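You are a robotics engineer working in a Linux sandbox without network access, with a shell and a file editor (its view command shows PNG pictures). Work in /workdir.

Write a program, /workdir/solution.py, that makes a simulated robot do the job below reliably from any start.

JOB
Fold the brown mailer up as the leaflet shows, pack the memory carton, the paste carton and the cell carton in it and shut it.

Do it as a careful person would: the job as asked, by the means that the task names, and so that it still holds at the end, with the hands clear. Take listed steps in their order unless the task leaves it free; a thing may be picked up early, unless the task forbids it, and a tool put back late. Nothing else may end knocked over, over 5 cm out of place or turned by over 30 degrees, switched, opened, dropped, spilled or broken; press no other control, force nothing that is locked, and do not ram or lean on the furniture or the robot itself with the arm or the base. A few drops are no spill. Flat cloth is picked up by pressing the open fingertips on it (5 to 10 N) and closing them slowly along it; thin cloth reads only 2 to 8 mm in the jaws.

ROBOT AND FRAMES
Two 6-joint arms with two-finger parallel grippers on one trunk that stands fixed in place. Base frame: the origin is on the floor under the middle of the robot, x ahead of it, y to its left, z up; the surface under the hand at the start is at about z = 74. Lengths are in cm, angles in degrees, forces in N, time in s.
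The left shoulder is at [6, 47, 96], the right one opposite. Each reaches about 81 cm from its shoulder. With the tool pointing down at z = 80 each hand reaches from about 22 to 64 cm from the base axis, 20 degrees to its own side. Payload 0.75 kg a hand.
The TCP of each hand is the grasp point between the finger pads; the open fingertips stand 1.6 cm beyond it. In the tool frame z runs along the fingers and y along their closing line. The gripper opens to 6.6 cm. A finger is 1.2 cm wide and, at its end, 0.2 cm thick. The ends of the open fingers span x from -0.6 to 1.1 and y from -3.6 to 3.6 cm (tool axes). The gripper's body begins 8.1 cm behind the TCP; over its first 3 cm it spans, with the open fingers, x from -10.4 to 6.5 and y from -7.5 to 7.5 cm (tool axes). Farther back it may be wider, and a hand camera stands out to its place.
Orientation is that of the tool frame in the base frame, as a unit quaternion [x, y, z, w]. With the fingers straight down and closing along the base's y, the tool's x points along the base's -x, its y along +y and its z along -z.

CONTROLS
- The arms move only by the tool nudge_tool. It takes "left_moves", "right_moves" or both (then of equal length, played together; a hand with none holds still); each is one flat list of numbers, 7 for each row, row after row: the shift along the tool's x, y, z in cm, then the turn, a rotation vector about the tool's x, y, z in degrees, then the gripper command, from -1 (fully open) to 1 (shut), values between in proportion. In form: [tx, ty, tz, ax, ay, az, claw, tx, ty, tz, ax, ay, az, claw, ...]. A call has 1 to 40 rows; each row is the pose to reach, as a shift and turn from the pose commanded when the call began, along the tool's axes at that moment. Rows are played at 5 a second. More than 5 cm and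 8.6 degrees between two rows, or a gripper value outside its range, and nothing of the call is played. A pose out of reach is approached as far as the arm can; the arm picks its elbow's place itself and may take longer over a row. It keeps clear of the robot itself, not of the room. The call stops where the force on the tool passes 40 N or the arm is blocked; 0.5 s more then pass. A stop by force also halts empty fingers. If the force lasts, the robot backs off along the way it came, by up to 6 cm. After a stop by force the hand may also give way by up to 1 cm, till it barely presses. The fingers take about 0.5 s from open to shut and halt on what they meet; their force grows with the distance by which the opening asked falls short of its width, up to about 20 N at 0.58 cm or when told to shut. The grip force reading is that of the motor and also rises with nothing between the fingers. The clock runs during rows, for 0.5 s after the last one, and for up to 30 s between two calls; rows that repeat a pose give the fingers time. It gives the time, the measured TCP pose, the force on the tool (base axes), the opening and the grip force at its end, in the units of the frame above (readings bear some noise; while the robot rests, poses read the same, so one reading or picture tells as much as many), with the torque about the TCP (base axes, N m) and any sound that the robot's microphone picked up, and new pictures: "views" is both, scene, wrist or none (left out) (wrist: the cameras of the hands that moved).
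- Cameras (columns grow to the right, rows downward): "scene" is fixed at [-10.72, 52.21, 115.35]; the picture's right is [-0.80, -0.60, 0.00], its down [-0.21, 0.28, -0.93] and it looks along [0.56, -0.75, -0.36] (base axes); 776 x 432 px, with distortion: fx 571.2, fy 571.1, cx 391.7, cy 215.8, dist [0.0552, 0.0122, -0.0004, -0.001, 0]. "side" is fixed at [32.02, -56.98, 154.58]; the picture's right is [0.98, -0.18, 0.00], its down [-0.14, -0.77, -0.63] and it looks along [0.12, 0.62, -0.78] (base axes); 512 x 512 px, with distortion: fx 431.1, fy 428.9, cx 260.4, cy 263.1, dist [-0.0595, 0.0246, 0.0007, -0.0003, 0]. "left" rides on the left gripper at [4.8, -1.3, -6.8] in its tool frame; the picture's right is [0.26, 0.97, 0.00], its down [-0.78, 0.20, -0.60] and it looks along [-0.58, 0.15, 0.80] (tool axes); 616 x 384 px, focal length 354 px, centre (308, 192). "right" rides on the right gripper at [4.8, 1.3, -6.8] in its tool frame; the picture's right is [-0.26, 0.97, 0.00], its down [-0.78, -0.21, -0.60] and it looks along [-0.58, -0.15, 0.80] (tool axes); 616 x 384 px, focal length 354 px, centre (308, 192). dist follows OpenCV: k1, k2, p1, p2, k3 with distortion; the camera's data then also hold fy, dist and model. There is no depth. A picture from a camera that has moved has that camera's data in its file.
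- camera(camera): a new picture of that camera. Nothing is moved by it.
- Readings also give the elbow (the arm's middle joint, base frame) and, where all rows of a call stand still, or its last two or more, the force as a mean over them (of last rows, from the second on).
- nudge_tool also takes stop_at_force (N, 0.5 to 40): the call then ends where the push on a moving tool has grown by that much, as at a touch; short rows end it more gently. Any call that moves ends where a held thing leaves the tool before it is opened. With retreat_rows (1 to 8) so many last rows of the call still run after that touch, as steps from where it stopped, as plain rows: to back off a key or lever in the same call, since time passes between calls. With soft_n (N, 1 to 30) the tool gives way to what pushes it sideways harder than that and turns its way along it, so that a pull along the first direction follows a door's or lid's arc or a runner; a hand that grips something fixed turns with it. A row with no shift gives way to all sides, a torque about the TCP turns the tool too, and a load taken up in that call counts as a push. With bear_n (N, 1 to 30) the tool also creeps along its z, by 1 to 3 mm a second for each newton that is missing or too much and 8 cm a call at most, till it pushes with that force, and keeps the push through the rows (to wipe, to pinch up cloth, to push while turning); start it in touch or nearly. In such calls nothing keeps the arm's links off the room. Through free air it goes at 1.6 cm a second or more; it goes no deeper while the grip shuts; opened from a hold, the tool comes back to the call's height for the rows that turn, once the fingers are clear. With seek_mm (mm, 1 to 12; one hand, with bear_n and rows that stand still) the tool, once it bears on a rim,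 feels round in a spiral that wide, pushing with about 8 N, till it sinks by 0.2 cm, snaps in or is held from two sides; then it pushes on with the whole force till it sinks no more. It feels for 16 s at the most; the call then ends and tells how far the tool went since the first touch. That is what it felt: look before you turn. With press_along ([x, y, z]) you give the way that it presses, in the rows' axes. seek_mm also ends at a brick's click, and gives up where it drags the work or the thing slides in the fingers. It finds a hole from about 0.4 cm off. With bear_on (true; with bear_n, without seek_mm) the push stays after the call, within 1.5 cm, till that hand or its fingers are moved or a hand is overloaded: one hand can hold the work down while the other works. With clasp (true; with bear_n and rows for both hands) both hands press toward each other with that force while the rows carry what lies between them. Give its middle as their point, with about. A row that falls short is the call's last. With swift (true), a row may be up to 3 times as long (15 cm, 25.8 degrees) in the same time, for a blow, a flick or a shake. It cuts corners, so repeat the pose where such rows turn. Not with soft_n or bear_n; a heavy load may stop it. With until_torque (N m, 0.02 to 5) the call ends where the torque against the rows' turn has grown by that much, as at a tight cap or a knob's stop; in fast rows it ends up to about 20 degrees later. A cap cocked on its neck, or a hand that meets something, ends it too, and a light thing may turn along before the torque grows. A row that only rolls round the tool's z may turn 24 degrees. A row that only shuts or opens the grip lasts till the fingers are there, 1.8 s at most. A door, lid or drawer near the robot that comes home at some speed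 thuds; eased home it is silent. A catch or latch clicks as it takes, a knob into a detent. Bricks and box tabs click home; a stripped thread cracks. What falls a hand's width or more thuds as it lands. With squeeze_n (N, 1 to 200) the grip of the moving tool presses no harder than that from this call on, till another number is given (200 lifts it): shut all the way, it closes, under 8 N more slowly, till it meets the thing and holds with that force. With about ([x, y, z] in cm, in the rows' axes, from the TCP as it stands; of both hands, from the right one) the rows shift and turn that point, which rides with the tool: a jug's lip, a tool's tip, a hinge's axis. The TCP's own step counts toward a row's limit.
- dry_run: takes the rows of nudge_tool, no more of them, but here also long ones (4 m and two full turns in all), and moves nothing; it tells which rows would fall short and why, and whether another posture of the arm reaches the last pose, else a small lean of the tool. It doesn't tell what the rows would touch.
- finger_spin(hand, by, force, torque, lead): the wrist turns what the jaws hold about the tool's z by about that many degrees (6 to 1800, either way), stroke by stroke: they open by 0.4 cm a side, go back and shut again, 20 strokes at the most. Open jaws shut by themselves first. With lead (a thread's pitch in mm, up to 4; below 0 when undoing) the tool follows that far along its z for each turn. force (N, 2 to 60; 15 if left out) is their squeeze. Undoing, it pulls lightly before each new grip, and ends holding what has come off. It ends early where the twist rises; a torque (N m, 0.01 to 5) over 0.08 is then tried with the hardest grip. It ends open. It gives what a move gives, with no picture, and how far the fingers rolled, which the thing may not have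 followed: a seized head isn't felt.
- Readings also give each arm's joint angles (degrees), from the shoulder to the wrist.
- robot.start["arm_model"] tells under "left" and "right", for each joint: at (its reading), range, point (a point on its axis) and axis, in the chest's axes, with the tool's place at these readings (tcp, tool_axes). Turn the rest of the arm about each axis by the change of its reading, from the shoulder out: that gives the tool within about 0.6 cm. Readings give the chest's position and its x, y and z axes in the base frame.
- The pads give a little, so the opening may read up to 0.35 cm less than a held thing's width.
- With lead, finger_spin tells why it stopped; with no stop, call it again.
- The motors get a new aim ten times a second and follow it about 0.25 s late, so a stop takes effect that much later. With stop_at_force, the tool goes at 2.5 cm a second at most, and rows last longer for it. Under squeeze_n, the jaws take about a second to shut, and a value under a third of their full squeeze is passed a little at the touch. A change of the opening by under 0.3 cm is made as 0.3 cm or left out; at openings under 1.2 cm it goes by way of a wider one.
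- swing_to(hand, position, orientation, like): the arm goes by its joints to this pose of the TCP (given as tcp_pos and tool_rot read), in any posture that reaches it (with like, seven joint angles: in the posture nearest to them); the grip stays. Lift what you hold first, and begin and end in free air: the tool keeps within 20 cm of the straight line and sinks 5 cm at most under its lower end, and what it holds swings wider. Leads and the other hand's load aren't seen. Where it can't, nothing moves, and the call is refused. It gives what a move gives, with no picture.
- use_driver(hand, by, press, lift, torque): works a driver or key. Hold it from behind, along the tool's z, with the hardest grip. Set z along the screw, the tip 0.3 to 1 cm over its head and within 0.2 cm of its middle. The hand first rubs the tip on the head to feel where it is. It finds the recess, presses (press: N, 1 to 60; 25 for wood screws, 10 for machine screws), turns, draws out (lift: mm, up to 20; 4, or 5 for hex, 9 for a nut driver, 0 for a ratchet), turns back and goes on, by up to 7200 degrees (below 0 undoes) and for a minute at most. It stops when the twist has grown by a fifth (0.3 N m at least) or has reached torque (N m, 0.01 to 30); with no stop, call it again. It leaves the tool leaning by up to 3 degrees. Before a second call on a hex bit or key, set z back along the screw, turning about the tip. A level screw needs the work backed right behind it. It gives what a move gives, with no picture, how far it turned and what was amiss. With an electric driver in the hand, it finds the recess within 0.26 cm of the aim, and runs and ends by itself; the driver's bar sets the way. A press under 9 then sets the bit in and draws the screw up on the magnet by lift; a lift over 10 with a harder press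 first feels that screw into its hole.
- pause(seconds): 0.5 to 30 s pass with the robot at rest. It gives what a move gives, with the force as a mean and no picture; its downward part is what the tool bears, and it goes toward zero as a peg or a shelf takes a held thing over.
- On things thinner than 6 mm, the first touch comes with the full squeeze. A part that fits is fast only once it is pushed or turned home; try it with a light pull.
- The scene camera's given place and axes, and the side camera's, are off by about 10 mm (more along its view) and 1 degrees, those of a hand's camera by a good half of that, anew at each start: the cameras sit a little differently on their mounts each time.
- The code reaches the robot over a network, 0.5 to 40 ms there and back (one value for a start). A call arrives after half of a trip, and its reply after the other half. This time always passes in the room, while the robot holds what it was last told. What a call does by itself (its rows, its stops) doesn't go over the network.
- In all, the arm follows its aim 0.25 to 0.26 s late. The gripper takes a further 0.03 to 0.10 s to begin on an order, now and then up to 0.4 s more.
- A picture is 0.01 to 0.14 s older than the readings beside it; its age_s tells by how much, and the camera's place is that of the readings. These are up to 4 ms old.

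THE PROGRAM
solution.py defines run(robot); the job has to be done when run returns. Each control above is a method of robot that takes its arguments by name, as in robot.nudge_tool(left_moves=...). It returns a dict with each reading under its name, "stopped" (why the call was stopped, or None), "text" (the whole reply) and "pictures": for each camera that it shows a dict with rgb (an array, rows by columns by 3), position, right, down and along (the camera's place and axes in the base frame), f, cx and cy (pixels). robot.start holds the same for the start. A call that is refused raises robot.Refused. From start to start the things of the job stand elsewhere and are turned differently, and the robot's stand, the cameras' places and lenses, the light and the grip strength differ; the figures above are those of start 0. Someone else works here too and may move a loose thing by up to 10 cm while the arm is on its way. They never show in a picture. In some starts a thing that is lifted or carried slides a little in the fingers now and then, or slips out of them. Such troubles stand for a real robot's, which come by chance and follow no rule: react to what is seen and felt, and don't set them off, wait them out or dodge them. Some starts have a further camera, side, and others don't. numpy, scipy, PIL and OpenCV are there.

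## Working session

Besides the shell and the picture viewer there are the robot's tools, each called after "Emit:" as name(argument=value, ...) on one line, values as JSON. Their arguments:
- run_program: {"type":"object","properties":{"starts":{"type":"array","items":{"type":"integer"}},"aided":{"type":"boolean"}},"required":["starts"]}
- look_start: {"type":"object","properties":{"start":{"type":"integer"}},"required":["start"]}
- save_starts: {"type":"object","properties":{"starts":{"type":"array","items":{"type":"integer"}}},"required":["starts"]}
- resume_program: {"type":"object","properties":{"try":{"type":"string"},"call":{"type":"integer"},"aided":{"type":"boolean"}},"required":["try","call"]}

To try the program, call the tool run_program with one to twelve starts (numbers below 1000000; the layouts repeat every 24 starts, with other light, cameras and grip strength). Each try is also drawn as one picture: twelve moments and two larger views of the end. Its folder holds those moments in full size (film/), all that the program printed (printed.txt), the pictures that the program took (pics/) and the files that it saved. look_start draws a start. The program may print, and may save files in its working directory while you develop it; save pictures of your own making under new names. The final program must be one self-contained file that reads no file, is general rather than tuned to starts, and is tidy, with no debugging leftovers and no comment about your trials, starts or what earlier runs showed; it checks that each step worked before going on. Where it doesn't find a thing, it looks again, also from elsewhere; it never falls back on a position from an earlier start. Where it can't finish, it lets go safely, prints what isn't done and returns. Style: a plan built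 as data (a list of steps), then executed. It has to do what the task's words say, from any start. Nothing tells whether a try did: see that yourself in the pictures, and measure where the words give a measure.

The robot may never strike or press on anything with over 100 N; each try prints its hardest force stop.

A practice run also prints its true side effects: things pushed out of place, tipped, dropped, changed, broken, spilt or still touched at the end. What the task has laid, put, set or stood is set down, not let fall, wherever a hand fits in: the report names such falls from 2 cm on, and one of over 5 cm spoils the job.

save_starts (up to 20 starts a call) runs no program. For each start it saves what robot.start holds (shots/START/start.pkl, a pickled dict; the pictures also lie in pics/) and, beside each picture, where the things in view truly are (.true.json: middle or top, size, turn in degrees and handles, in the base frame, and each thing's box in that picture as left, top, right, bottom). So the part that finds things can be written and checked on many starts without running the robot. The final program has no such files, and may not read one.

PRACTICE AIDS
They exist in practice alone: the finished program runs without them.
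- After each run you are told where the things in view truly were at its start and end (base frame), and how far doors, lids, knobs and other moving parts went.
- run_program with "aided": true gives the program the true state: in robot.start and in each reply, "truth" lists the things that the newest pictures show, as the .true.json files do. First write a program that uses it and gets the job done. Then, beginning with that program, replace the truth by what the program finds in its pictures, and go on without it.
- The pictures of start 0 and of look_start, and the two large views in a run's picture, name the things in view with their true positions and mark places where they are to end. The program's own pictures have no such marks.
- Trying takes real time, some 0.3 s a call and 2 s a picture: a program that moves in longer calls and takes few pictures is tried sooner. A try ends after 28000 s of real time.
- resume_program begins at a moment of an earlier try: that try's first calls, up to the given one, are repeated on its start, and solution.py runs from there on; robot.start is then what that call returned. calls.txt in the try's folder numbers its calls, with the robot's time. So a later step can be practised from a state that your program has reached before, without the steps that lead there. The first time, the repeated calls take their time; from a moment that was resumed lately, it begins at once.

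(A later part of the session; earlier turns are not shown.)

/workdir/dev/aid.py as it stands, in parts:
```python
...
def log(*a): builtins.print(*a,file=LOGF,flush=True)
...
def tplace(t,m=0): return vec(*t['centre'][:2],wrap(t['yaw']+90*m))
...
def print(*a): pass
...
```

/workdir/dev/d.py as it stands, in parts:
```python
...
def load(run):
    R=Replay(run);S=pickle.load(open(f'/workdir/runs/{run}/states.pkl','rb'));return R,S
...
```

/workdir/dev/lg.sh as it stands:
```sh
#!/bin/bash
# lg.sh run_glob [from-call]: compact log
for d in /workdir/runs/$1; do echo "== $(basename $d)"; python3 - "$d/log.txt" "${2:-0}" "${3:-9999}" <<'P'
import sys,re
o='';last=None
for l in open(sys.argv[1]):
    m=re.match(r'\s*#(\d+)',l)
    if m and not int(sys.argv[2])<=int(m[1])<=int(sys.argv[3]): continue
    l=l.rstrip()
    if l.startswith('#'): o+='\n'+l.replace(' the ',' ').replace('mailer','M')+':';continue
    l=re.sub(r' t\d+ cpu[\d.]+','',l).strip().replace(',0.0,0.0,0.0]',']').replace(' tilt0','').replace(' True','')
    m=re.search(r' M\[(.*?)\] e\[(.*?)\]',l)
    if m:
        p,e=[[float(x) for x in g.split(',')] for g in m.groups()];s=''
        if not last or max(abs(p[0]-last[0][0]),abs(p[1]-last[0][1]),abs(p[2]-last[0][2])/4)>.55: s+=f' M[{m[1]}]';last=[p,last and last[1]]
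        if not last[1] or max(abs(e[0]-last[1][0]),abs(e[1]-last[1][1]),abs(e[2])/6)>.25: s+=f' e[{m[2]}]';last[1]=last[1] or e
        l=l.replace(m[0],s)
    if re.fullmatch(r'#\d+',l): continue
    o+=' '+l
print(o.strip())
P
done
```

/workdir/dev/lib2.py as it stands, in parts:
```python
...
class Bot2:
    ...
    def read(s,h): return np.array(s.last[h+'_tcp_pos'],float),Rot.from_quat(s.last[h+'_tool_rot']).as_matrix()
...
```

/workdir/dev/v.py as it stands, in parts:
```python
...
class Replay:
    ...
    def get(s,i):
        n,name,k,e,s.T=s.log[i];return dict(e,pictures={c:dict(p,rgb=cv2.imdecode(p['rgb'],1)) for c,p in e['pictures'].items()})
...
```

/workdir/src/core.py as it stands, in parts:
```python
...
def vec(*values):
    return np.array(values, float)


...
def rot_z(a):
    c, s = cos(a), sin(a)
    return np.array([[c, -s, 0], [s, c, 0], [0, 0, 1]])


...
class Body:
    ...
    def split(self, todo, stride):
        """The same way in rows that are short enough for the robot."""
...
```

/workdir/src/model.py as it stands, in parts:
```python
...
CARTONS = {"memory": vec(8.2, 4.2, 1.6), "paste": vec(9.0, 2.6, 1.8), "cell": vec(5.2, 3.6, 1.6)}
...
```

Emit:
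run_program(starts=[20,0,9,7,22], aided=true)

```text
start 20: the program ran to its end; ended at 390 s after 197 calls; force stops 0; side effects: none; picture: runs/066_start20/film.png
truly, at the start (base frame, cm): brown mailer middle [34.5, -7.5, 74.1], turned -103.0 degrees; memory carton middle [42.7, 19.2, 74.8], turned -171.0 degrees; brown mailer inside top [34.9, -7.6, 74.3], turned -103.0 degrees; paste carton middle [67.5, 13.2, 74.9], turned 131.0 degrees; cell carton middle [48.7, 9.3, 74.8], turned 88.0 degrees; brown mailer back wall middle [42.6, -9.3, 74.1], turned to -0.0 degrees (shut 90.0, open 0.0); brown mailer front wall middle [26.5, -5.7, 74.1], turned to 0.0 degrees (shut 90.0, open 0.0); brown mailer right outer wall middle [31.9, -19.3, 74.1], turned to -0.0 degrees (shut 90.0, open 0.0); brown mailer right back ear middle [40.1, -19.8, 74.1], turned to 0.0 degrees (shut 90.0, open 0.0); brown mailer right front ear middle [24.2, -16.3, 74.1], turned to -0.0 degrees (shut 90.0, open 0.0); brown mailer right wall top middle [31.2, -22.7, 74.1], turned to -0.0 degrees (shut 90.0, open 0.0); brown mailer left outer wall middle [37.1, 4.2, 74.1], turned to -0.0 degrees (shut 90.0, open 0.0); brown mailer left back ear middle [44.8, 1.2, 74.1], turned to 0.0 degrees (shut 90.0, open 0.0); brown mailer left front ear middle [28.9, 4.7, 74.1], turned to -0.0 degrees (shut 90.0, open 0.0); brown mailer lid middle [50.6, -11.1, 74.1], turned to -0.0 degrees (shut 90.0, open 0.0); brown mailer right inner wall middle [30.4, -26.0, 74.1], turned to -0.0 degrees (shut 90.0, open 0.0)
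truly, at the end (base frame, cm): brown mailer middle [41.1, -7.6, 74.2], turned -99.0 degrees; memory carton middle [42.8, 23.2, 74.8], turned -171.0 degrees; brown mailer inside top [41.5, -7.7, 74.3], turned -99.0 degrees; paste carton middle [67.5, 13.2, 74.9], turned 131.0 degrees; cell carton middle [54.9, 9.8, 74.8], turned 106.0 degrees; brown mailer left lid wing middle [45.3, 1.9, 84.9], turned to -6.1 degrees (shut 90.0, open 0.0); brown mailer right lid wing middle [41.9, -17.8, 84.6], turned to 8.4 degrees (shut 90.0, open 0.0); brown mailer tuck flap middle [39.9, -7.4, 91.6], turned to -1.2 degrees (shut 90.0, open 0.0); brown mailer left inner wall middle [43.9, 11.1, 74.2], turned to -0.1 degrees (shut 90.0, open 0.0); brown mailer left front ear middle [34.7, 4.2, 74.8], turned to 1.3 degrees (shut 90.0, open 0.0); brown mailer right inner wall middle [38.3, -26.3, 74.2], turned to -0.1 degrees (shut 90.0, open 0.0); brown mailer left wall top middle [43.4, 7.7, 74.2], turned to 1.2 degrees (shut 90.0, open 0.0); brown mailer left outer wall middle [42.9, 4.3, 74.1], turned to -0.0 degrees (shut 90.0, open 0.0); brown mailer right wall top middle [38.8, -22.9, 74.2], turned to 0.0 degrees (shut 90.0, open 0.0); brown mailer left back ear middle [48.2, 2.1, 77.2], turned to -12.6 degrees (shut 90.0, open 0.0); brown mailer right back ear middle [44.7, -19.0, 77.2], turned to -3.9 degrees (shut 90.0, open 0.0)
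truly, parts that move: brown mailer back wall turns from 90 (shut) to 0 (open) degrees: -0 at the start, -0.1 to 104 on the way, 91.1 at the end; brown mailer front wall turns from 90 (shut) to 0 (open) degrees: 0 at the start, 0 to 47.3 on the way, 11 at the end; brown mailer right outer wall turns from 90 (shut) to 0 (open) degrees: -0 at the start, -2.7 to 0.3 on the way, 0.3 at the end; brown mailer right back ear turns from 90 (shut) to 0 (open) degrees: 0 at the start, -27.5 to 49.6 on the way, -3.9 at the end; brown mailer right front ear turns from 90 (shut) to 0 (open) degrees: -0 at the start, -0 to 50.5 on the way, 12.9 at the end; brown mailer right wall top turns from 90 (shut) to 0 (open) degrees: -0 at the start, -0.3 to 1.3 on the way, 0 at the end; brown mailer left outer wall turns from 90 (shut) to 0 (open) degrees: -0 at the start, -0.2 to 7.2 on the way, -0 at the end; brown mailer left back ear turns from 90 (shut) to 0 (open) degrees: 0 at the start, -26.9 to 0.1 on the way, -12.6 at the end
NOT DONE raise the back wall

start 0: the program ran to its end; ended at 1150 s after 663 calls; force stops 0; side effects: none; picture: runs/066_start0/film.png
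truly, at the start (base frame, cm): brown mailer middle [33.9, -15.0, 74.1], turned -105.0 degrees; memory carton middle [50.4, 12.8, 74.8], turned 21.0 degrees; brown mailer inside top [34.2, -15.1, 74.3], turned -105.0 degrees; paste carton middle [37.6, 14.4, 74.9], turned -171.0 degrees; cell carton middle [57.0, -0.1, 74.8], turned 2.0 degrees; brown mailer front wall middle [25.9, -12.8, 74.1], turned to 0.0 degrees (shut 90.0, open 0.0); brown mailer right outer wall middle [30.7, -26.6, 74.1], turned to -0.0 degrees (shut 90.0, open 0.0); brown mailer right front ear middle [23.2, -23.2, 74.1], turned to -0.0 degrees (shut 90.0, open 0.0); brown mailer back wall middle [41.9, -17.2, 74.1], turned to -0.0 degrees (shut 90.0, open 0.0); brown mailer left inner wall middle [38.8, 3.2, 74.1], turned to -0.0 degrees (shut 90.0, open 0.0); brown mailer right wall top middle [29.8, -29.9, 74.1], turned to -0.0 degrees (shut 90.0, open 0.0); brown mailer right back ear middle [38.9, -27.5, 74.1], turned to 0.0 degrees (shut 90.0, open 0.0); brown mailer left wall top middle [37.9, -0.1, 74.1], turned to -0.0 degrees (shut 90.0, open 0.0); brown mailer left outer wall middle [37.0, -3.4, 74.1], turned to -0.0 degrees (shut 90.0, open 0.0); brown mailer left front ear middle [28.8, -2.5, 74.1], turned to -0.0 degrees (shut 90.0, open 0.0); brown mailer right inner wall middle [28.9, -33.2, 74.1], turned to -0.0 degrees (shut 90.0, open 0.0)
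truly, at the end (base frame, cm): brown mailer middle [41.2, -10.0, 74.1], turned -86.0 degrees; memory carton middle [41.8, -14.7, 75.1], turned -176.0 degrees; brown mailer inside top [41.6, -10.0, 74.3], turned -86.0 degrees; paste carton middle [41.6, -10.8, 75.2], turned -173.0 degrees; cell carton middle [41.9, -5.7, 75.1], turned 5.0 degrees; brown mailer left lid wing middle [43.8, -2.6, 85.5], turned to 102.4 degrees (shut 90.0, open 0.0); brown mailer right lid wing middle [44.8, -17.1, 85.5], turned to 99.3 degrees (shut 90.0, open 0.0); brown mailer left wall top middle [40.6, -1.5, 80.5], turned to 85.2 degrees (shut 90.0, open 0.0); brown mailer right wall top middle [41.8, -18.5, 80.5], turned to 81.9 degrees (shut 90.0, open 0.0); brown mailer right front ear middle [38.9, -18.7, 77.2], turned to 89.4 degrees (shut 90.0, open 0.0); brown mailer left outer wall middle [40.6, -1.2, 77.3], turned to 89.6 degrees (shut 90.0, open 0.0); brown mailer right outer wall middle [41.8, -18.8, 77.3], turned to 89.6 degrees (shut 90.0, open 0.0); brown mailer left inner wall middle [40.6, -1.9, 77.4], turned to 94.1 degrees (shut 90.0, open 0.0); brown mailer right inner wall middle [41.8, -18.1, 77.5], turned to 97.4 degrees (shut 90.0, open 0.0); brown mailer left back ear middle [43.5, -1.3, 77.2], turned to 89.4 degrees (shut 90.0, open 0.0); brown mailer tuck flap middle [46.7, -9.6, 93.2], turned to 0.0 degrees (shut 90.0, open 0.0)
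truly, parts that move: brown mailer front wall turns from 90 (shut) to 0 (open) degrees: 0 at the start, 0 to 141.6 on the way, 89.2 at the end; brown mailer right outer wall turns from 90 (shut) to 0 (open) degrees: -0 at the start, -0 to 90.4 on the way, 89.6 at the end; brown mailer right front ear turns from 90 (shut) to 0 (open) degrees: -0 at the start, -12.6 to 162.6 on the way, 89.4 at the end; brown mailer back wall turns from 90 (shut) to 0 (open) degrees: -0 at the start, -0.1 to 95.6 on the way, 89.2 at the end; brown mailer left inner wall turns from 90 (shut) to 0 (open) degrees: -0 at the start, -0.1 to 111.6 on the way, 94.1 at the end; brown mailer right wall top turns from 90 (shut) to 0 (open) degrees: -0 at the start, -0 to 97.7 on the way, 81.9 at the end; brown mailer right back ear turns from 90 (shut) to 0 (open) degrees: 0 at the start, -20.8 to 150.2 on the way, 89.4 at the end; brown mailer left wall top turns from 90 (shut) to 0 (open) degrees: -0 at the start, -0 to 98.3 on the way, 85.2 at the end
NOT DONE bend the tuck

start 9: the program ran to its end; ended at 1120 s after 606 calls; force stops 0; side effects: none; picture: runs/066_start9/film.png
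truly, at the start (base frame, cm): brown mailer middle [45.4, -26.7, 74.1], turned -97.0 degrees; memory carton middle [30.1, 1.6, 74.8], turned 68.0 degrees; brown mailer inside top [45.8, -26.8, 74.3], turned -97.0 degrees; paste carton middle [41.4, 2.6, 74.9], turned 59.0 degrees; cell carton middle [50.4, 9.8, 74.8], turned -113.0 degrees; brown mailer left inner wall middle [47.7, -8.0, 74.1], turned to -0.0 degrees (shut 90.0, open 0.0); brown mailer left front ear middle [38.6, -15.0, 74.1], turned to -0.0 degrees (shut 90.0, open 0.0); brown mailer left wall top middle [47.3, -11.3, 74.1], turned to -0.0 degrees (shut 90.0, open 0.0); brown mailer right outer wall middle [43.9, -38.6, 74.1], turned to -0.0 degrees (shut 90.0, open 0.0); brown mailer right wall top middle [43.5, -42.1, 74.1], turned to -0.0 degrees (shut 90.0, open 0.0); brown mailer right inner wall middle [43.0, -45.4, 74.1], turned to -0.0 degrees (shut 90.0, open 0.0); brown mailer right front ear middle [36.0, -36.4, 74.1], turned to -0.0 degrees (shut 90.0, open 0.0); brown mailer left outer wall middle [46.9, -14.8, 74.1], turned to -0.0 degrees (shut 90.0, open 0.0); brown mailer right back ear middle [52.1, -38.4, 74.1], turned to 0.0 degrees (shut 90.0, open 0.0); brown mailer front wall middle [37.2, -25.7, 74.1], turned to 0.0 degrees (shut 90.0, open 0.0); brown mailer back wall middle [53.6, -27.7, 74.1], turned to -0.0 degrees (shut 90.0, open 0.0)
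truly, at the end (base frame, cm): brown mailer middle [41.7, -10.5, 74.1], turned -91.0 degrees; memory carton middle [41.8, -15.5, 75.1], turned -1.0 degrees; brown mailer right wall top middle [41.4, -19.0, 80.5], turned to 84.8 degrees (shut 90.0, open 0.0); brown mailer left wall top middle [41.9, -2.0, 80.5], turned to 82.2 degrees (shut 90.0, open 0.0); brown mailer right outer wall middle [41.4, -19.3, 77.3], turned to 89.6 degrees (shut 90.0, open 0.0); brown mailer right lid wing middle [41.5, -17.2, 78.7], turned to 116.4 degrees (shut 90.0, open 0.0); brown mailer right inner wall middle [41.5, -18.6, 77.4], turned to 94.5 degrees (shut 90.0, open 0.0); brown mailer left outer wall middle [41.9, -1.6, 77.3], turned to 89.6 degrees (shut 90.0, open 0.0); brown mailer left lid wing middle [41.8, -3.2, 78.5], turned to 99.1 degrees (shut 90.0, open 0.0); brown mailer left inner wall middle [41.9, -2.4, 77.5], turned to 97.1 degrees (shut 90.0, open 0.0); brown mailer lid middle [41.8, -10.5, 80.8], turned to 85.2 degrees (shut 90.0, open 0.0); brown mailer tuck flap middle [36.8, -10.4, 78.4], turned to 94.0 degrees (shut 90.0, open 0.0); brown mailer front wall middle [36.5, -10.4, 77.3], turned to 89.5 degrees (shut 90.0, open 0.0); brown mailer back wall middle [46.8, -10.6, 77.3], turned to 90.7 degrees (shut 90.0, open 0.0); washing basket middle [40.0, -69.0, 75.7], turned -90.0 degrees; screen cloth middle [44.0, -71.5, 76.4], its own corners [[36.9, -62.5, 74.5], [35.0, -69.0, 74.5], [51.7, -75.8, 77.8], [50.2, -66.3, 76.7]], 29% lying open
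truly, parts that move: brown mailer left inner wall turns from 90 (shut) to 0 (open) degrees: -0 at the start, -0.1 to 113.1 on the way, 97.1 at the end; brown mailer left front ear turns from 90 (shut) to 0 (open) degrees: -0 at the start, -14.3 to 166.2 on the way, 89.5 at the end; brown mailer left wall top turns from 90 (shut) to 0 (open) degrees: -0 at the start, -0 to 94.1 on the way, 82.2 at the end; brown mailer right outer wall turns from 90 (shut) to 0 (open) degrees: -0 at the start, -0.9 to 90.4 on the way, 89.6 at the end; brown mailer right wall top turns from 90 (shut) to 0 (open) degrees: -0 at the start, -0 to 98.1 on the way, 84.8 at the end; brown mailer right inner wall turns from 90 (shut) to 0 (open) degrees: -0 at the start, -0 to 112.6 on the way, 94.5 at the end; brown mailer right front ear turns from 90 (shut) to 0 (open) degrees: -0 at the start, -16.6 to 151.6 on the way, 89.4 at the end; brown mailer left outer wall turns from 90 (shut) to 0 (open) degrees: -0 at the start, -0.2 to 90.4 on the way, 89.6 at the end
END

start 7: the program ran to its end; ended at 646 s after 341 calls; force stops 0; side effects: none; picture: runs/066_start7/film.png
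truly, at the start (base frame, cm): brown mailer middle [37.2, -32.1, 74.1], turned -80.0 degrees; memory carton middle [27.0, 2.5, 74.8], turned 147.0 degrees; brown mailer inside top [37.6, -32.0, 74.3], turned -80.0 degrees; paste carton middle [38.1, -2.0, 74.9], turned -87.0 degrees; cell carton middle [55.1, -9.4, 74.8], turned 73.0 degrees; brown mailer left inner wall middle [34.0, -13.5, 74.1], turned to -0.0 degrees (shut 90.0, open 0.0); brown mailer back wall middle [45.4, -30.7, 74.1], turned to -0.0 degrees (shut 90.0, open 0.0); brown mailer right outer wall middle [39.2, -43.9, 74.1], turned to -0.0 degrees (shut 90.0, open 0.0); brown mailer front wall middle [29.0, -33.5, 74.1], turned to 0.0 degrees (shut 90.0, open 0.0); brown mailer right back ear middle [47.0, -41.3, 74.1], turned to 0.0 degrees (shut 90.0, open 0.0); brown mailer left wall top middle [34.6, -16.8, 74.1], turned to -0.0 degrees (shut 90.0, open 0.0); brown mailer right front ear middle [31.0, -44.1, 74.1], turned to -0.0 degrees (shut 90.0, open 0.0); brown mailer right wall top middle [39.8, -47.3, 74.1], turned to -0.0 degrees (shut 90.0, open 0.0); brown mailer left outer wall middle [35.1, -20.2, 74.1], turned to -0.0 degrees (shut 90.0, open 0.0); brown mailer right inner wall middle [40.4, -50.7, 74.1], turned to -0.0 degrees (shut 90.0, open 0.0); brown mailer left back ear middle [43.4, -20.1, 74.1], turned to 0.0 degrees (shut 90.0, open 0.0)
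truly, at the end (base frame, cm): brown mailer middle [41.2, -10.1, 74.1], turned -89.0 degrees; memory carton middle [28.7, -50.5, 74.8], turned 146.0 degrees; brown mailer inside top [41.6, -10.1, 74.3], turned -89.0 degrees; paste carton middle [68.0, -36.3, 74.9], turned -147.0 degrees; cell carton middle [60.3, -45.0, 74.8], turned 53.0 degrees; brown mailer right front ear middle [35.9, -20.9, 77.1], turned to -2.5 degrees (shut 90.0, open 0.0); brown mailer right inner wall middle [41.6, -28.9, 74.4], turned to 1.0 degrees (shut 90.0, open 0.0); brown mailer left inner wall middle [40.7, 8.8, 74.2], turned to -0.1 degrees (shut 90.0, open 0.0); brown mailer left lid wing middle [51.0, 0.2, 84.3], turned to -1.2 degrees (shut 90.0, open 0.0); brown mailer right lid wing middle [51.4, -19.8, 84.3], turned to 0.8 degrees (shut 90.0, open 0.0); brown mailer right wall top middle [41.5, -25.5, 74.2], turned to 1.0 degrees (shut 90.0, open 0.0); brown mailer left wall top middle [40.8, 5.4, 74.2], turned to 0.9 degrees (shut 90.0, open 0.0); brown mailer left front ear middle [37.8, -2.1, 77.4], turned to 100.8 degrees (shut 90.0, open 0.0); brown mailer left back ear middle [45.4, -1.3, 77.8], turned to 85.0 degrees (shut 90.0, open 0.0); brown mailer right outer wall middle [41.4, -22.1, 74.2], turned to 0.6 degrees (shut 90.0, open 0.0); brown mailer left outer wall middle [40.9, 1.9, 74.2], turned to 0.1 degrees (shut 90.0, open 0.0)
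truly, parts that move: brown mailer left inner wall turns from 90 (shut) to 0 (open) degrees: -0 at the start, -0.1 to -0 on the way, -0.1 at the end; brown mailer back wall turns from 90 (shut) to 0 (open) degrees: -0 at the start, -0.1 to 96.5 on the way, 64.6 at the end; brown mailer right outer wall turns from 90 (shut) to 0 (open) degrees: -0 at the start, -0 to 0.7 on the way, 0.6 at the end; brown mailer front wall turns from 90 (shut) to 0 (open) degrees: 0 at the start, 0 to 142.4 on the way, 84.5 at the end; brown mailer right back ear turns from 90 (shut) to 0 (open) degrees: 0 at the start, -19.9 to 49.6 on the way, -2.7 at the end; brown mailer left wall top turns from 90 (shut) to 0 (open) degrees: -0 at the start, -0 to 2.2 on the way, 0.9 at the end; brown mailer right front ear turns from 90 (shut) to 0 (open) degrees: -0 at the start, -14.4 to 50.2 on the way, -2.5 at the end; brown mailer right wall top turns from 90 (shut) to 0 (open) degrees: -0 at the start, -0 to 1.3 on the way, 1 at the end
NOT DONE fold the left front ear in

start 22: the program ran to its end; ended at 668 s after 358 calls; force stops 0; side effects: none; picture: runs/066_start22/film.png
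truly, at the start (base frame, cm): brown mailer middle [54.2, -21.3, 74.1], turned 150.0 degrees; memory carton middle [50.5, -0.1, 74.8], turned -12.0 degrees; brown mailer inside top [54.0, -21.6, 74.3], turned 150.0 degrees; paste carton middle [46.5, 9.6, 74.9], turned 168.0 degrees; cell carton middle [58.7, 13.4, 74.8], turned 2.0 degrees; brown mailer right back ear middle [40.8, -22.9, 74.1], turned to 0.0 degrees (shut 90.0, open 0.0); brown mailer right wall top middle [40.8, -13.4, 74.1], turned to -0.0 degrees (shut 90.0, open 0.0); brown mailer right inner wall middle [37.9, -11.7, 74.1], turned to -0.0 degrees (shut 90.0, open 0.0); brown mailer right outer wall middle [43.9, -15.2, 74.1], turned to -0.0 degrees (shut 90.0, open 0.0); brown mailer right lid wing middle [37.3, -30.4, 74.1], turned to 0.0 degrees (shut 90.0, open 0.0); brown mailer back wall middle [50.0, -28.5, 74.1], turned to -0.0 degrees (shut 90.0, open 0.0); brown mailer right front ear middle [49.1, -8.8, 74.1], turned to -0.0 degrees (shut 90.0, open 0.0); brown mailer lid middle [45.9, -35.5, 74.1], turned to -0.0 degrees (shut 90.0, open 0.0); brown mailer tuck flap middle [42.0, -42.2, 74.1], turned to -0.0 degrees (shut 90.0, open 0.0); brown mailer front wall middle [58.4, -14.1, 74.1], turned to 0.0 degrees (shut 90.0, open 0.0); brown mailer left back ear middle [59.4, -33.8, 74.1], turned to 0.0 degrees (shut 90.0, open 0.0)
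truly, at the end (base frame, cm): brown mailer middle [41.2, -9.9, 74.1], turned -87.0 degrees; memory carton middle [62.9, -40.6, 74.8], turned 54.0 degrees; brown mailer inside top [41.6, -9.9, 74.3], turned -87.0 degrees; paste carton middle [36.0, -46.0, 74.9], turned 148.0 degrees; cell carton middle [58.7, 13.4, 74.8], turned 2.0 degrees; brown mailer left lid wing middle [47.2, 0.5, 85.3], turned to -1.4 degrees (shut 90.0, open 0.0); brown mailer right lid wing middle [48.2, -19.5, 85.4], turned to 0.9 degrees (shut 90.0, open 0.0); brown mailer right front ear middle [36.2, -20.9, 77.1], turned to -2.6 degrees (shut 90.0, open 0.0); brown mailer left inner wall middle [40.1, 9.0, 74.2], turned to -0.0 degrees (shut 90.0, open 0.0); brown mailer left front ear middle [35.1, 0.5, 77.1], turned to -0.6 degrees (shut 90.0, open 0.0); brown mailer right inner wall middle [42.2, -28.7, 74.4], turned to 1.1 degrees (shut 90.0, open 0.0); brown mailer left wall top middle [40.3, 5.6, 74.2], turned to 0.8 degrees (shut 90.0, open 0.0); brown mailer right wall top middle [42.0, -25.3, 74.2], turned to 1.1 degrees (shut 90.0, open 0.0); brown mailer left back ear middle [45.3, 1.0, 77.2], turned to 18.1 degrees (shut 90.0, open 0.0); brown mailer left outer wall middle [40.5, 2.1, 74.2], turned to 0.1 degrees (shut 90.0, open 0.0); brown mailer right outer wall middle [41.8, -21.9, 74.2], turned to 0.6 degrees (shut 90.0, open 0.0)
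truly, parts that move: brown mailer right back ear turns from 90 (shut) to 0 (open) degrees: 0 at the start, -21.4 to 49.7 on the way, -2.8 at the end; brown mailer right wall top turns from 90 (shut) to 0 (open) degrees: -0 at the start, -0 to 1.3 on the way, 1.1 at the end; brown mailer right inner wall turns from 90 (shut) to 0 (open) degrees: -0 at the start, -0 to 1.3 on the way, 1.1 at the end; brown mailer right outer wall turns from 90 (shut) to 0 (open) degrees: -0 at the start, -0 to 1.4 on the way, 0.6 at the end; brown mailer right lid wing turns from 90 (shut) to 0 (open) degrees: 0 at the start, 0 to 1.2 on the way, 0.9 at the end; brown mailer back wall turns from 90 (shut) to 0 (open) degrees: -0 at the start, -0 to 97.5 on the way, 83.2 at the end; brown mailer right front ear turns from 90 (shut) to 0 (open) degrees: -0 at the start, -13.1 to 50.5 on the way, -2.6 at the end; brown mailer lid turns from 90 (shut) to 0 (open) degrees: -0 at the start, -0.6 to 12.8 on the way, -0.6 at the end
NOT DONE fold the left back ear in
```

```bash
cd /workdir; dev/lg.sh '066_*' | grep -v "move cartons\|find things\|hold M:$\|let go of M:$"
```

```text
== 066_start0
#97 bring M to its place: #101 M[33.9,-15.0,-15.0] e[-0.5,0.1,-0.6] #110 M[37.6,-10.2,-5.0]
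#110 bring M to its place: #123 M[37.6,-10.1,-1.0]
#123 measure up:
#146 bend up back ear: #159 M[38.1,-9.3,-2.0] RBE=16
#159 bend up front ear: #172 M[38.5,-8.5,-3.0] RFE=0(+3)
#172 bend up front ear: #185 M[39.2,-7.7,-5.0] RFE=15(+4)
#185 bring M to its place: #198 M[38.0,-10.2,1.0]
#207 lift back wall: #219 BW=26 RBE=26
#219 lift front wall: #231 FW=22(-3) RFE=25
#242 raise back wall: #253 M[37.8,-10.2,-2.0] BW=86 L=1 LBE=-8(+9) RBE=?(-3)
#255 bring M to its place: #259 LBE=-8(+5) RBE=-3 #268 M[41.6,-10.0,-2.0] RFE=25(+5)
#268 hold M: #271 BW=82
#277 raise front wall: #287 FW=84 RFE=?(-4)
#287 hold M: #292 T=0(-7) RFE=-2 #299 FW=87
#299 fold left back ear in: #310 FW=90 BW=85 LBE=?(8)
#310 fold left back ear in: #321 M[40.6,-9.9,6.0] FW=93 BW=85 L=-1 LBE=?(16)
#321 fold left back ear in: #332 M[40.9,-10.0,3.0] FW=90 BW=64 LBE=85(+4)
#332 fold left front ear in: #343 FW=90 LFE=97
#343 hold M: #348 e[-0.3,-0.2,0.3] FW=84 #355 FW=88
#355 fold right front ear in: #366 FW=88 RFE=97
#366 fold right back ear in: #377 BW=64 LBE=85(-6) RBE=89(+4)
#377 lift right side: #388 LBE=85(-7) ROW=31
#388 set back wall upright: #398 BW=86 L=1 LBE=85(-7)
#398 roll right side wall over: #409 heard: click #415 M[40.8,-9.9,-1.0] L=-2 LBE=85(-5) RFE=89(+7) ROW=90 RWT=83(+8) RIW=97
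#415 hold M: #427 tilt2 BW=88 RFE=89(+7)
#427 lift left side: #438 LOW=?(29) RFE=89(+7) Rw=1(-5) RIW=97(-6)
#438 roll left side wall over: #449 heard: click #455 M[40.7,-9.9,3.0] LFE=89(+6) LOW=?(89) LWT=86(+42) LIW=94(-37) RFE=89(+7) RWT=82(-7) RIW=97(-8)
#457 bring memory carton to hand: #460 memory [54.6,12.2,80.0] e[-0.3,-0.2,0.0,0.0] #472 memory [37.7,7.6,200.8] e[-0.2,-0.1,0.0,-0.2]
#474 pack memory carton: #478 memory [37.9,7.8,200.5] e[0.0,0.1,0.0,-0.5] #485 memory [38.3,-14.3,363.2,7.9,1.6,-12.2] e[-0.4,0.1,-0.4,0.2] tilt12 #488 LFE=89(+7) LWT=86(+40) LIW=94(-39) RWT=82(-7) RIW=97(-8) #497 LFE=89(+7) LOW=90(+7) LWT=86(+39) LIW=94(-39) RWT=82(-10) RIW=97(-8) #498 memory [41.2,-14.0,361.4,0.3,0.0,0.0] e[-0.4,0.1,0.0,-0.6]
#502 pack paste carton: #505 paste [63.2,-25.5,248.1] e[-0.4,0.1,0.0,0.1] #514 paste [38.4,-9.9,363.1,7.9,0.8,0.1] e[-0.5,0.2,-0.5,0.1] #517 LWT=86(+39) LIW=94(-39) RFE=90(+7) RWT=82(-10) RIW=97(-7) #526 M[41.4,-10.0,3.0] LWT=86(+39) LIW=94(-39) RFE=89(+7) RWT=82(-12) RIW=97(-7) #527 paste [41.3,-9.8,362.0,0.3,0.0,0.0] e[-0.3,0.1,0.0,-1.0]
#529 bring cell carton to hand: #532 cell False [63.3,16.5,2.2] e[7.0,-0.7,0.0,0.2] #535 cell [56.0,17.1,181.0] e[-0.3,-0.1,0.0,-1.0] #535 FAILED the cell carton has been moved #542 T=0(-6) LBE=89(-12) LWT=86(+41) LIW=94(-37) RFE=89(+7) RWT=82(-15) RIW=97(-5)
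#542 bring cell carton to hand: #545 cell [56.0,17.1,181.6] e[-0.3,-0.1,0.0,-0.4] #556 cell [39.3,7.6,201.5] e[-0.2,-0.1,0.0,-0.5]
#558 pack cell carton: #562 cell [39.4,7.7,201.8] e[-0.1,0.0,0.0,-0.2] #569 cell [39.0,-5.9,362.2,7.7,-0.9,12.0] e[-0.3,0.2,-0.3,-0.8] tilt12 #572 LWT=86(+39) LIW=94(-39) RWT=82(-16) RIW=97(-5) #581 LFE=89(+7) LWT=86(+39) LIW=94(-39) RWT=82(-18) #582 cell [41.7,-5.6,362.7,0.3,0.0,0.0] e[-0.4,0.1,0.0,-0.3]
#586 hold M: #589 e[-0.3,-0.2,-0.3] LFE=89(+7) LWT=86(+39) LIW=94(-39) RFE=89(+8) RWT=82(-17) #596 tilt1 LFE=90(+7) LBE=89(-14) LWT=86(+38) LIW=94(-40) RFE=90(+8) RWT=82(-17)
#596 bend right wing in: #606 LBE=89(-13) LWT=86(+38) LIW=94(-41) Rw=?(102) RWT=82(-18)
#606 hold M: #611 LWT=86(+37) Rw=99 RWT=82(-18) #618 e[-0.3,-0.2,0.3] tilt1 LFE=89(+8) LWT=86(+38) LIW=94(-38) RFE=90(+7) Rw=103 RWT=82(-18)
#618 bend left wing in: #628 Lw=?(102) LOW=90(+9) LWT=85(+39) LIW=94(-37) RFE=90(+7) Rw=100 RWT=82(-18)
#630 bend tuck: #633 LFE=89(+7) LBE=89(-13) Lw=102 LWT=85(+39) LIW=94(-37) RWT=82(-17) #633 FAILED the right arm can't reach [46.3 -9.6 92.4] #639 T=0(-7) LFE=89(+6) LBE=89(-12) LWT=85(+40) LIW=94(-38) RFE=89(+7) RWT=82(-18)
#639 bend tuck: #642 LBE=89(-12) LWT=85(+40) LIW=94(-38) RWT=82(-18) #642 FAILED the right arm can't reach [46.3 -9.7 92.4] #648 T=0(-7) LBE=89(-11) LWT=85(+41) LIW=94(-38) RFE=89(+7) RWT=82(-21)
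#648 bend tuck: #651 LBE=89(-11) LWT=85(+41) LIW=94(-38) RWT=82(-20) #651 FAILED the right arm can't reach [46.3 -9.7 92.4] #657 T=0(-7) LBE=89(-10) LWT=85(+42) LIW=94(-39) RFE=89(+7) RWT=82(-22) #663 T=0(-8) LBE=89(-10) LWT=85(+42) LIW=94(-40) RFE=89(+7) RWT=82(-24)
#663 NOT DONE bend tuck:
== 066_start20
#53 bring M to its place: #57 M[34.5,-7.5,-13.0] e[-0.5,-0.6,0.4] #66 M[41.4,-9.2,-3.0]
#66 measure up:
#89 bend up back ear: #102 M[41.5,-8.5,-3.0] RBE=14
#102 bend up front ear: #115 M[41.9,-7.8,-5.0] RFE=15
#124 lift back wall: #136 BW=26 RBE=26
#136 lift front wall: #148 FW=21 RFE=24
#159 raise back wall: #170 BW=85(-25) L=1 LBE=-7(+8) RBE=?(8)
#170 raise back wall: #180 M[41.0,-7.5,-9.0] FW=11 BW=91(-32) L=26(-26) LBE=-13(+12) Lw=-4(+7) RBE=?(7) Rw=8(-8)
#180 raise back wall: #190 BW=92(-32) L=29(-29) LBE=-13(+12) Lw=-6(+9) RBE=?(6) Rw=8(-8) #197 LBE=-13(+13) Lw=-6(+9) RBE=-4(+7) Rw=8(-7)
#197 NOT DONE raise back wall:
== 066_start22
#107 bring M to its place: #119 M[43.5,-9.4,-119.0]
#119 bring M to its place: #132 M[42.4,-9.1,-80.0]
#132 bring M to its place: #145 M[40.7,-9.6,-39.0]
#145 bring M to its place: #158 M[40.1,-9.8,-4.0]
#158 measure up:
#181 bend up back ear: #194 RBE=16
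#194 bend up front ear: #207 M[40.9,-8.6,-5.0] RFE=16
#216 lift back wall: #228 BW=26 RBE=26
#228 lift front wall: #240 FW=20 RFE=26
#240 hold M: #245 e[0.0,-0.3,-0.1] #251 e[0.0,-0.2,0.7]
#251 raise back wall: #262 e[0.1,-0.2,0.1] BW=86 L=1(+3) LBE=-8(+12) RBE=?(-2)
#262 bend back wall further: #272 e[0.0,-0.2,-0.1] BW=86 L=1(+3) LBE=-8(+12) RBE=?(-2)
#274 bring M to its place: #278 e[-0.0,-0.2,-0.1] LBE=-8(+12) RBE=-3 #287 M[41.0,-10.1,1.0] LBE=-8(+10)
#287 hold M: #290 e[0.1,-0.3,0.4] BW=82 LBE=-8(+10) #296 LBE=-8(+9)
#296 raise front wall: #306 e[0.0,-0.2,-0.2] FW=84 LBE=-8(+9) RFE=-3
#306 hold M: #318 FW=88
#318 fold left back ear in: #329 M[40.8,-10.4,5.0] FW=91 BW=86 LBE=?(8)
#329 fold left back ear in: #340 M[40.4,-10.1,8.0] BW=86 LBE=?(12)
#340 fold left back ear in: #351 BW=86 LBE=?(18) #358 M[41.2,-9.9,3.0] LBE=18
#358 NOT DONE fold left back ear in:
== 066_start7
#68 bring M to its place: #71 M[37.2,-32.1,10.0] e[-0.0,0.1,0.1] #80 M[36.2,-18.5,10.0]
#80 bring M to its place: #93 M[35.9,-14.3,-1.0]
#93 measure up:
#116 bend up back ear: #129 M[36.2,-13.7,-2.0] RBE=16(-4)
#129 bend up front ear: #142 M[36.8,-12.7,-3.0] RFE=6
#142 bend up front ear: #155 M[37.3,-11.8,-4.0] RFE=18(-4)
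#155 bring M to its place: #159 e[-0.2,-0.2,0.4] #168 M[35.6,-14.2,1.0]
#177 lift back wall: #189 BW=27 RBE=26
#189 lift front wall: #201 FW=30 RFE=26
#201 hold M: #206 e[-0.1,-0.3,0.5] Lw=0(+5) #212 e[-0.1,-0.2,0.4]
#212 raise back wall: #223 BW=85(-3) L=1(+6) LBE=-7(+9) RBE=?(-3)
#223 bend back wall further: #233 BW=85(-4) L=?(8) LBE=-7(+9) RBE=-3
#235 bring M to its place: #239 e[-0.2,-0.3,0.8] LBE=-7(+9) #248 M[41.1,-10.2,-1.0]
#248 hold M: #251 e[-0.0,-0.3,-0.5] BW=80
#257 raise front wall: #267 FW=84 Lw=0(+5) RFE=?(-4)
#267 hold M: #272 Lw=0(+5) RFE=-3 #279 FW=89
#279 fold left back ear in: #290 M[40.5,-9.9,5.0] BW=85 LBE=?(16)
#290 fold left back ear in: #301 BW=64 LBE=85(+5)
#301 fold left front ear in: #312 e[-0.1,-0.2,0.2] FW=89 LFE=99(-103)
#312 fold left front ear in: #323 e[-0.1,-0.2,0.3] FW=89 LFE=101(-105)
#323 fold left front ear in: #334 FW=89 LFE=101(-101) #341 M[41.2,-10.1,1.0] LFE=101(-99)
#341 NOT DONE fold left front ear in:
== 066_start9
#68 bring M to its place: #71 M[45.4,-26.7,-7.0] e[-0.2,-0.0,-0.4] #80 M[41.8,-12.4,-8.0]
#80 bring M to its place: #93 M[41.2,-9.9,-1.0]
#93 measure up:
#116 bend up back ear: #129 RBE=17
#129 bend up front ear: #142 M[41.7,-9.2,-2.0] RFE=18
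#151 lift back wall: #163 BW=25 RBE=26
#163 lift front wall: #175 FW=21 RFE=26
#186 raise back wall: #196 BW=86(-21) L=2(+31) LBE=-10(+8) RBE=?(9) Rw=1(+6)
#196 raise back wall: #206 M[38.7,-8.2,-16.0] FW=17 BW=86 L=0 LBE=-10(+6) Lw=-13(+15) RBE=?(-3)
#208 bring M to its place: #212 Lw=-13(+15) RBE=-3 #221 M[40.9,-10.3,1.0]
#221 hold M: #224 BW=81
#230 raise front wall: #240 FW=85 RFE=-3
#240 hold M: #245 M[41.5,-10.1,3.0] #252 FW=88
#252 fold left back ear in: #263 M[40.9,-10.0,8.0] FW=91 BW=86 LBE=?(16)
#263 fold left back ear in: #274 BW=86 LBE=?(17) Lw=-10
#274 fold left back ear in: #285 BW=65 LBE=86(+3)
#285 fold left front ear in: #296 FW=89 LFE=99(-4)
#298 bring M to its place: #301 M[41.6,-10.1,4.0] FW=85 #311 M[41.4,-10.1,1.0]
#311 hold M: #314 BW=68
#321 fold right front ear in: #332 FW=87 RFE=90
#332 fold right back ear in: #343 BW=65 RBE=87(+3)
#343 lift right side: #354 ROW=31
#354 set back wall upright: #364 BW=87 L=1
#364 roll right side wall over: #375 heard: click #381 M[41.0,-10.2,-2.0] LBE=86(+6) ROW=90 RWT=87(+37) RIW=93(-32)
#381 hold M: #386 RWT=87(+37) RIW=93(-32) #393 tilt1 RWT=87(+34) RIW=93(-36)
#393 lift left side: #404 tilt1 LOW=?(26) RWT=87(+32) RIW=93(-38)
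#404 roll left side wall over: #415 heard: click #421 M[41.0,-10.0,2.0] LFE=89(+9) LOW=?(90) LWT=83(-10) LIW=96(-28) RWT=86(+33) RIW=93(-38)
#423 pack memory carton: #426 memory [30.4,-41.6,127.0] e[-0.2,0.3,0.0,-0.0] #434 memory [39.5,-14.8,1.5,7.9,1.6,-12.3] e[-0.0,-0.0,-0.3,0.5] tilt12 #437 BW=89 LWT=83(-10) RWT=86(+32) RIW=93(-38) #446 M[41.9,-10.2,2.0] LWT=83(-11) RWT=86(+30) RIW=93(-40) #447 memory [42.3,-14.7,-0.7,0.3,0.0,0.0] e[-0.1,0.0,0.0,0.3]
#451 pack paste carton: #455 paste [27.8,9.8,78.6] e[0.2,0.2,0.0,-0.4] #462 paste [40.2,-10.3,0.7,7.6,-0.7,0.0] e[-0.1,0.0,-0.3,-0.3] tilt2 #465 M[44.3,-10.6,-2.0] LFE=90(+9) LOW=90 LWT=83(-11) LIW=96(-28) RWT=86(+28) RIW=93(-41) #474 M[45.1,-10.4,-3.0] LFE=90(+9) LWT=83(-11) LIW=96(-28) RFE=89(+6) RWT=86(+27) RIW=93(-41) #475 paste [45.1,-10.7,-4.5,0.3,0.0,0.0] e[-0.1,-0.0,0.0,-0.5]
#477 bring M to its place: #480 e[-0.1,-0.3,0.1] LWT=83(-12) RFE=89(+6) RWT=86(+26) RIW=93(-42) #490 M[41.2,-9.9,0.0] LBE=89 LWT=83(-12) LIW=96(-27) RFE=89(+7) ROW=90(+8) RWT=86(+27) RIW=93(-41)
#490 bring cell carton to hand: #493 cell [54.4,10.8,87.5] e[0.0,-0.2,0.0,-0.5] #505 cell [39.2,7.2,208.3] e[-0.0,-0.3,0.0,-0.7]
#507 pack cell carton: #511 cell [39.4,7.5,208.5] e[0.2,0.0,0.0,-0.5] #517 cell [39.2,-6.0,-0.6,7.8,-0.6,12.0] e[0.0,0.0,-0.1,-0.6] tilt12 #520 FW=90 LWT=83(-12) LIW=96(-27) ROW=90(+6) RWT=86(+26) RIW=93(-43) #529 LFE=90(+9) LWT=83(-10) LIW=96(-26) RFE=89(+8) RWT=86(+27) RIW=93(-43) #530 cell [42.4,-5.7,0.0,0.3,0.0,0.0] e[-0.1,0.2,0.0,0.0]
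#534 hold M: #537 e[-0.0,-0.3,-0.1] LFE=90(+10) LOW=90(+8) LWT=83(-10) LIW=96(-26) RWT=86(+25) #544 tilt1 LFE=90(+10) LOW=90(+8) LWT=83(-10) LIW=96(-26) ROW=90(+6) RWT=86(+24) RIW=93(-42)
#544 bend right wing in: #554 LOW=90(+8) LWT=83(-9) LIW=96(-26) Rw=?(101) ROW=90(+7) RWT=86(+27) RIW=94(-43)
#554 hold M: #559 LFE=89(+10) LWT=83(-11) LIW=96(-26) Rw=100 ROW=90(+7) RWT=86(+27) RIW=94(-43) #566 tilt1 LFE=90(+9) LWT=83(-11) LIW=96(-26) RFE=89(+8) ROW=90(+8) RWT=86(+27) RIW=94(-42)
#566 bend left wing in: #576 Lw=?(99) LWT=83(-11) LIW=97(-26) RFE=89(+8) ROW=90(+9) RWT=85(+29) RIW=94(-42)
#578 bend tuck: #581 LFE=90(+9) Lw=99 LWT=82(-13) LIW=97(-28) RWT=85(+29) #592 L=?(2) T=58 LFE=90(+9) LOW=90(+9) LWT=82(-13) LIW=97(-29) ROW=90(+9) RWT=85(+31) RIW=94(-41)
#592 shut lid: #595 LFE=90(+9) LOW=90(+12) LWT=82(-13) LIW=97(-29) RWT=85(+31) RIW=94(-41) #606 M[41.7,-10.5,-1.0] L=85 T=94(-7) LFE=90(+9) LOW=90(+11) LWT=82(-12) LIW=97(-29) Rw=116(-14) ROW=90(+11) RWT=85(+32) RIW=94(-41)
#606 END:
```

```bash
cd /workdir; python3 dev/d.py 066_start22 318 346 | grep -v "^#[0-9]* M[-0-9.,t]* $"; python3 dev/d.py 066_start9 275 279; python3 dev/d.py 066_start9 332 337;  python3 dev/d.py 066_start9 456 470 | cut -c1-200; python3 - <<'E'
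exec(open('/workdir/dev/d.py').read().split("if __name__")[0])
R,S=load('066_start9');last={}
for n,_,_,e,T in R.log[430:]:
    p=tplace(T['brown mailer'],1)
    for c in CARTONS:
        t=T[c+' carton'];q=np.r_[(rot_z(-p[2])@(vec(*t['centre'])-(*p[:2],74))),(t['yaw']-p[2]+90)%180-90]
        if q[:2]@q[:2]<64 and np.abs(q-last.get(c,0))[:3].max()>.25: print(n,c,q.round(1),end='; ');last[c]=q
E
```

```text
#319 M41.1,-10.2,2 RBE=-3 BW=81 RFE=-3 FW=88 LBE=-8 |l10 w0.0 [7.9,15.5,7.5] F[-8,5,4] 
#320 M41.1,-10.2,2 |l4 w0.0 [7.8,11.6,3.5] F[-8,6,5] 
#321 M40.8,-10.0,4,t1 BW=98 FW=91 LBE=20 |l6 w0.0 [4.7,10.6,3.3] F[11,-2,-8] 
#322 M41.9,-11.2,-3,t2 BW=95 LBE=26 Lw=3 |l7 w0.0 [6.1,9.4,3.6] F[-8,14,5] 
#324 M40.8,-10.4,5 BW=86 LBE=9 Lw=1 |l17 w0.0 [2.3,15.9,12.8] F[7,-6,-7] 
#325 M40.8,-10.4,5 |l17 w6.6 [0.5,23.7,16.7] [-4.0,19.6,19.2] F[2,-2,-6] 
#330 M40.8,-10.4,5 |l11 w0.0 [7.6,15.2,7.9] F[-3,3,4] 
#331 M40.8,-10.4,5 |l4 w0.0 [7.3,11.7,3.6] F[-7,7,5] 
#332 M40.8,-10.4,5,t6 BW=95 FW=96 LBE=29 |l6 w0.0 [4.0,11.0,3.4] F[11,-3,-8] 
#333 M41.3,-10.7,2,t3 L=2 FW=92 Lw=7 |l7 w0.0 [6.5,8.0,3.5] F[-6,13,5] 
#335 M40.4,-10.1,8 BW=86 LBE=13 Lw=1 |l17 w0.0 [1.8,15.3,12.9] F[6,-7,-8] 
#336 M40.4,-10.1,8 |l18 w6.6 [1.8,23.3,16.7] [-3.0,19.5,19.2] F[0,-1,-7] 
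#341 M40.4,-10.1,8 |l12 w0.0 [7.4,15.2,7.4] F[1,0,3] 
#342 M40.4,-10.1,8 |l4 w0.0 [7.5,11.7,3.4] F[-6,7,5] 
#343 M40.4,-10.1,8,t6 BW=94 FW=96 LBE=37 |l6 w0.0 [3.7,10.9,3.4] F[10,-4,-9] 
#344 M41.1,-10.7,3,t1 FW=90 LBE=36 Lw=-1 |l7 w0.0 [5.9,8.3,3.7] F[-5,11,6] 
#346 M40.4,-10.2,8 BW=86 L=-1 LBE=18 |l17 w0.0 [0.9,15.9,12.9] F[6,-7,-8] 
#275 M41.0,-10.1,7 RFE=-3 RBE=-3 FW=90 BW=86 LBE=16 Lw=-10 |l12 w0.0 [7.4,15.4,7.5] F[0,1,3] 
#276 M41.0,-10.1,7 |l4 w0.0 [7.2,11.7,3.6] F[-6,6,5] 
#277 M41.0,-10.1,7 BW=93 LBE=72 |l6 w0.0 [1.6,9.8,3.4] F[6,-6,-9] 
#278 M41.1,-10.1,7 BW=51 LBE=146 |l7 w0.0 [5.5,5.9,3.8] F[-7,9,5] 
#279 M41.2,-10.2,6 
#333 M41.3,-10.0,0 LFE=99 RFE=90 RBE=-3 FW=87 BW=68 LBE=86 Lw=-10 |r7 w0.0 [8.9,-15.5,7.5] F[-8,0,4] 
#334 M41.3,-10.0,0 |r4 w0.0 [8.8,-11.8,3.5] F[-7,-2,4] 
#335 M41.3,-10.0,0,t1 RBE=44 BW=93 |r6 w0.0 [3.9,-10.3,3.3] F[8,-1,-9] 
#336 M41.3,-10.0,0 RBE=146 BW=50 |r7 w0.0 [5.7,-6.1,3.8] F[-7,-5,5] 
#337 M41.3,-10.0,0 RBE=147 
#456 M41.9,-10.2,2 LIW=96 LFE=89 LWT=83 ROW=90 RWT=86 RIW=93 RFE=89 LOW=90 RBE=89 FW=89 BW=89 LBE=89 Lw=-11 |r3 w4.8 [-10.8,19.7,2.3] [-15.4,20.9,2.2] F[1,3,4] 
#457 M41.9,-10.2,2 |r5 w4.8 [-10.8,19.7,0.1] [-15.5,20.8,0.1] F[-3,-7,11] 
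#458 M41.9,-10.2,2 |r5 w2.5 [-12.5,20.4,0.1] [-14.9,20.9,0.0] F[-7,-12,8] 
#459 M41.9,-10.2,2 |r7 w2.5 [-11.7,19.8,6.7] [-14.1,20.4,6.7] F[0,2,-6] 
#460 M44.3,-10.6,-2 |r40 w2.5 [-4.7,0.1,7.7] [-4.3,2.5,7.8] F[7,11,-5] 
#461 M44.3,-10.6,-2 |r5 w2.5 [-4.1,-0.9,7.9] [-4.2,1.5,7.8] F[6,10,-4] 
#466 M44.3,-10.6,-2 |r7 w2.5 [0.3,-1.1,8.0] [0.3,1.4,7.9] F[-7,-10,0] 
#467 M44.9,-10.6,-3 |r8 w2.5 [0.4,-1.1,1.5] [0.3,1.3,1.4] F[-7,-8,3] 
#468 M45.0,-10.6,-3 |r1 w2.5 [0.1,-1.3,1.1] [0.1,1.2,1.1] F[1,2,2] 
#469 M45.0,-10.6,-3 |r4 w2.5 [-0.1,-1.3,0.4] [-0.1,1.2,0.3] F[0,1,8] 
#470 M45.1,-10.4,-3 |r4 w3.2 [0.3,-1.6,0.7] [0.3,1.7,0.7] F[0,0,-3] 
432 memory [-1.8 -4.4  8.9  0. ]; 438 memory [ 0.7 -4.2  9.4 -1. ]; 439 memory [ 0.9 -4.1  2.8 -2. ]; 440 memory [ 0.7 -4.2  2.5 -2. ]; 441 memory [ 0.3 -4.3  1.5 -3. ]; 442 memory [ 0.3 -4.5  1.1 -3. ]; 460 paste [ -4.3   1.    8.7 -11. ]; 461 paste [-4.   0.2  8.8  3. ]; 466 paste [ 0.4  0.   8.9 -1. ]; 467 paste [ 0.5 -0.1  2.4  0. ]; 468 paste [ 0.3 -0.2  2.   0. ]; 469 paste [ 0.1 -0.2  1.3 -1. ]; 470 memory [ 0.3 -5.3  1.1  1. ]; 516 cell [-2.   3.7  8.7  0. ]; 521 cell [0.9 3.9 8.9 0. ]; 522 cell [1.4 3.9 2.4 0. ]; 524 cell [1.3 4.  1.6 0. ]; 525 paste [ 0.  -1.   1.2  1. ]; 525 cell [1.3 4.2 1.1 0. ]; 584 memory [ 0.3 -5.3  1.5  1. ]; 584 paste [ 0.  -1.1  1.6  1. ]; 584 cell [1.2 4.1 1.4 0. ]; 586 memory [ 0.2 -5.2  1.1  0. ]; 586 paste [ 0.  -1.   1.2  1. ]; 586 cell [1.3 4.2 1.1 0. ]; 598 memory [ 0.1 -5.5  1.1  0. ]; 600 memory [ 0.3 -5.1  1.1  1. ]; 
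```

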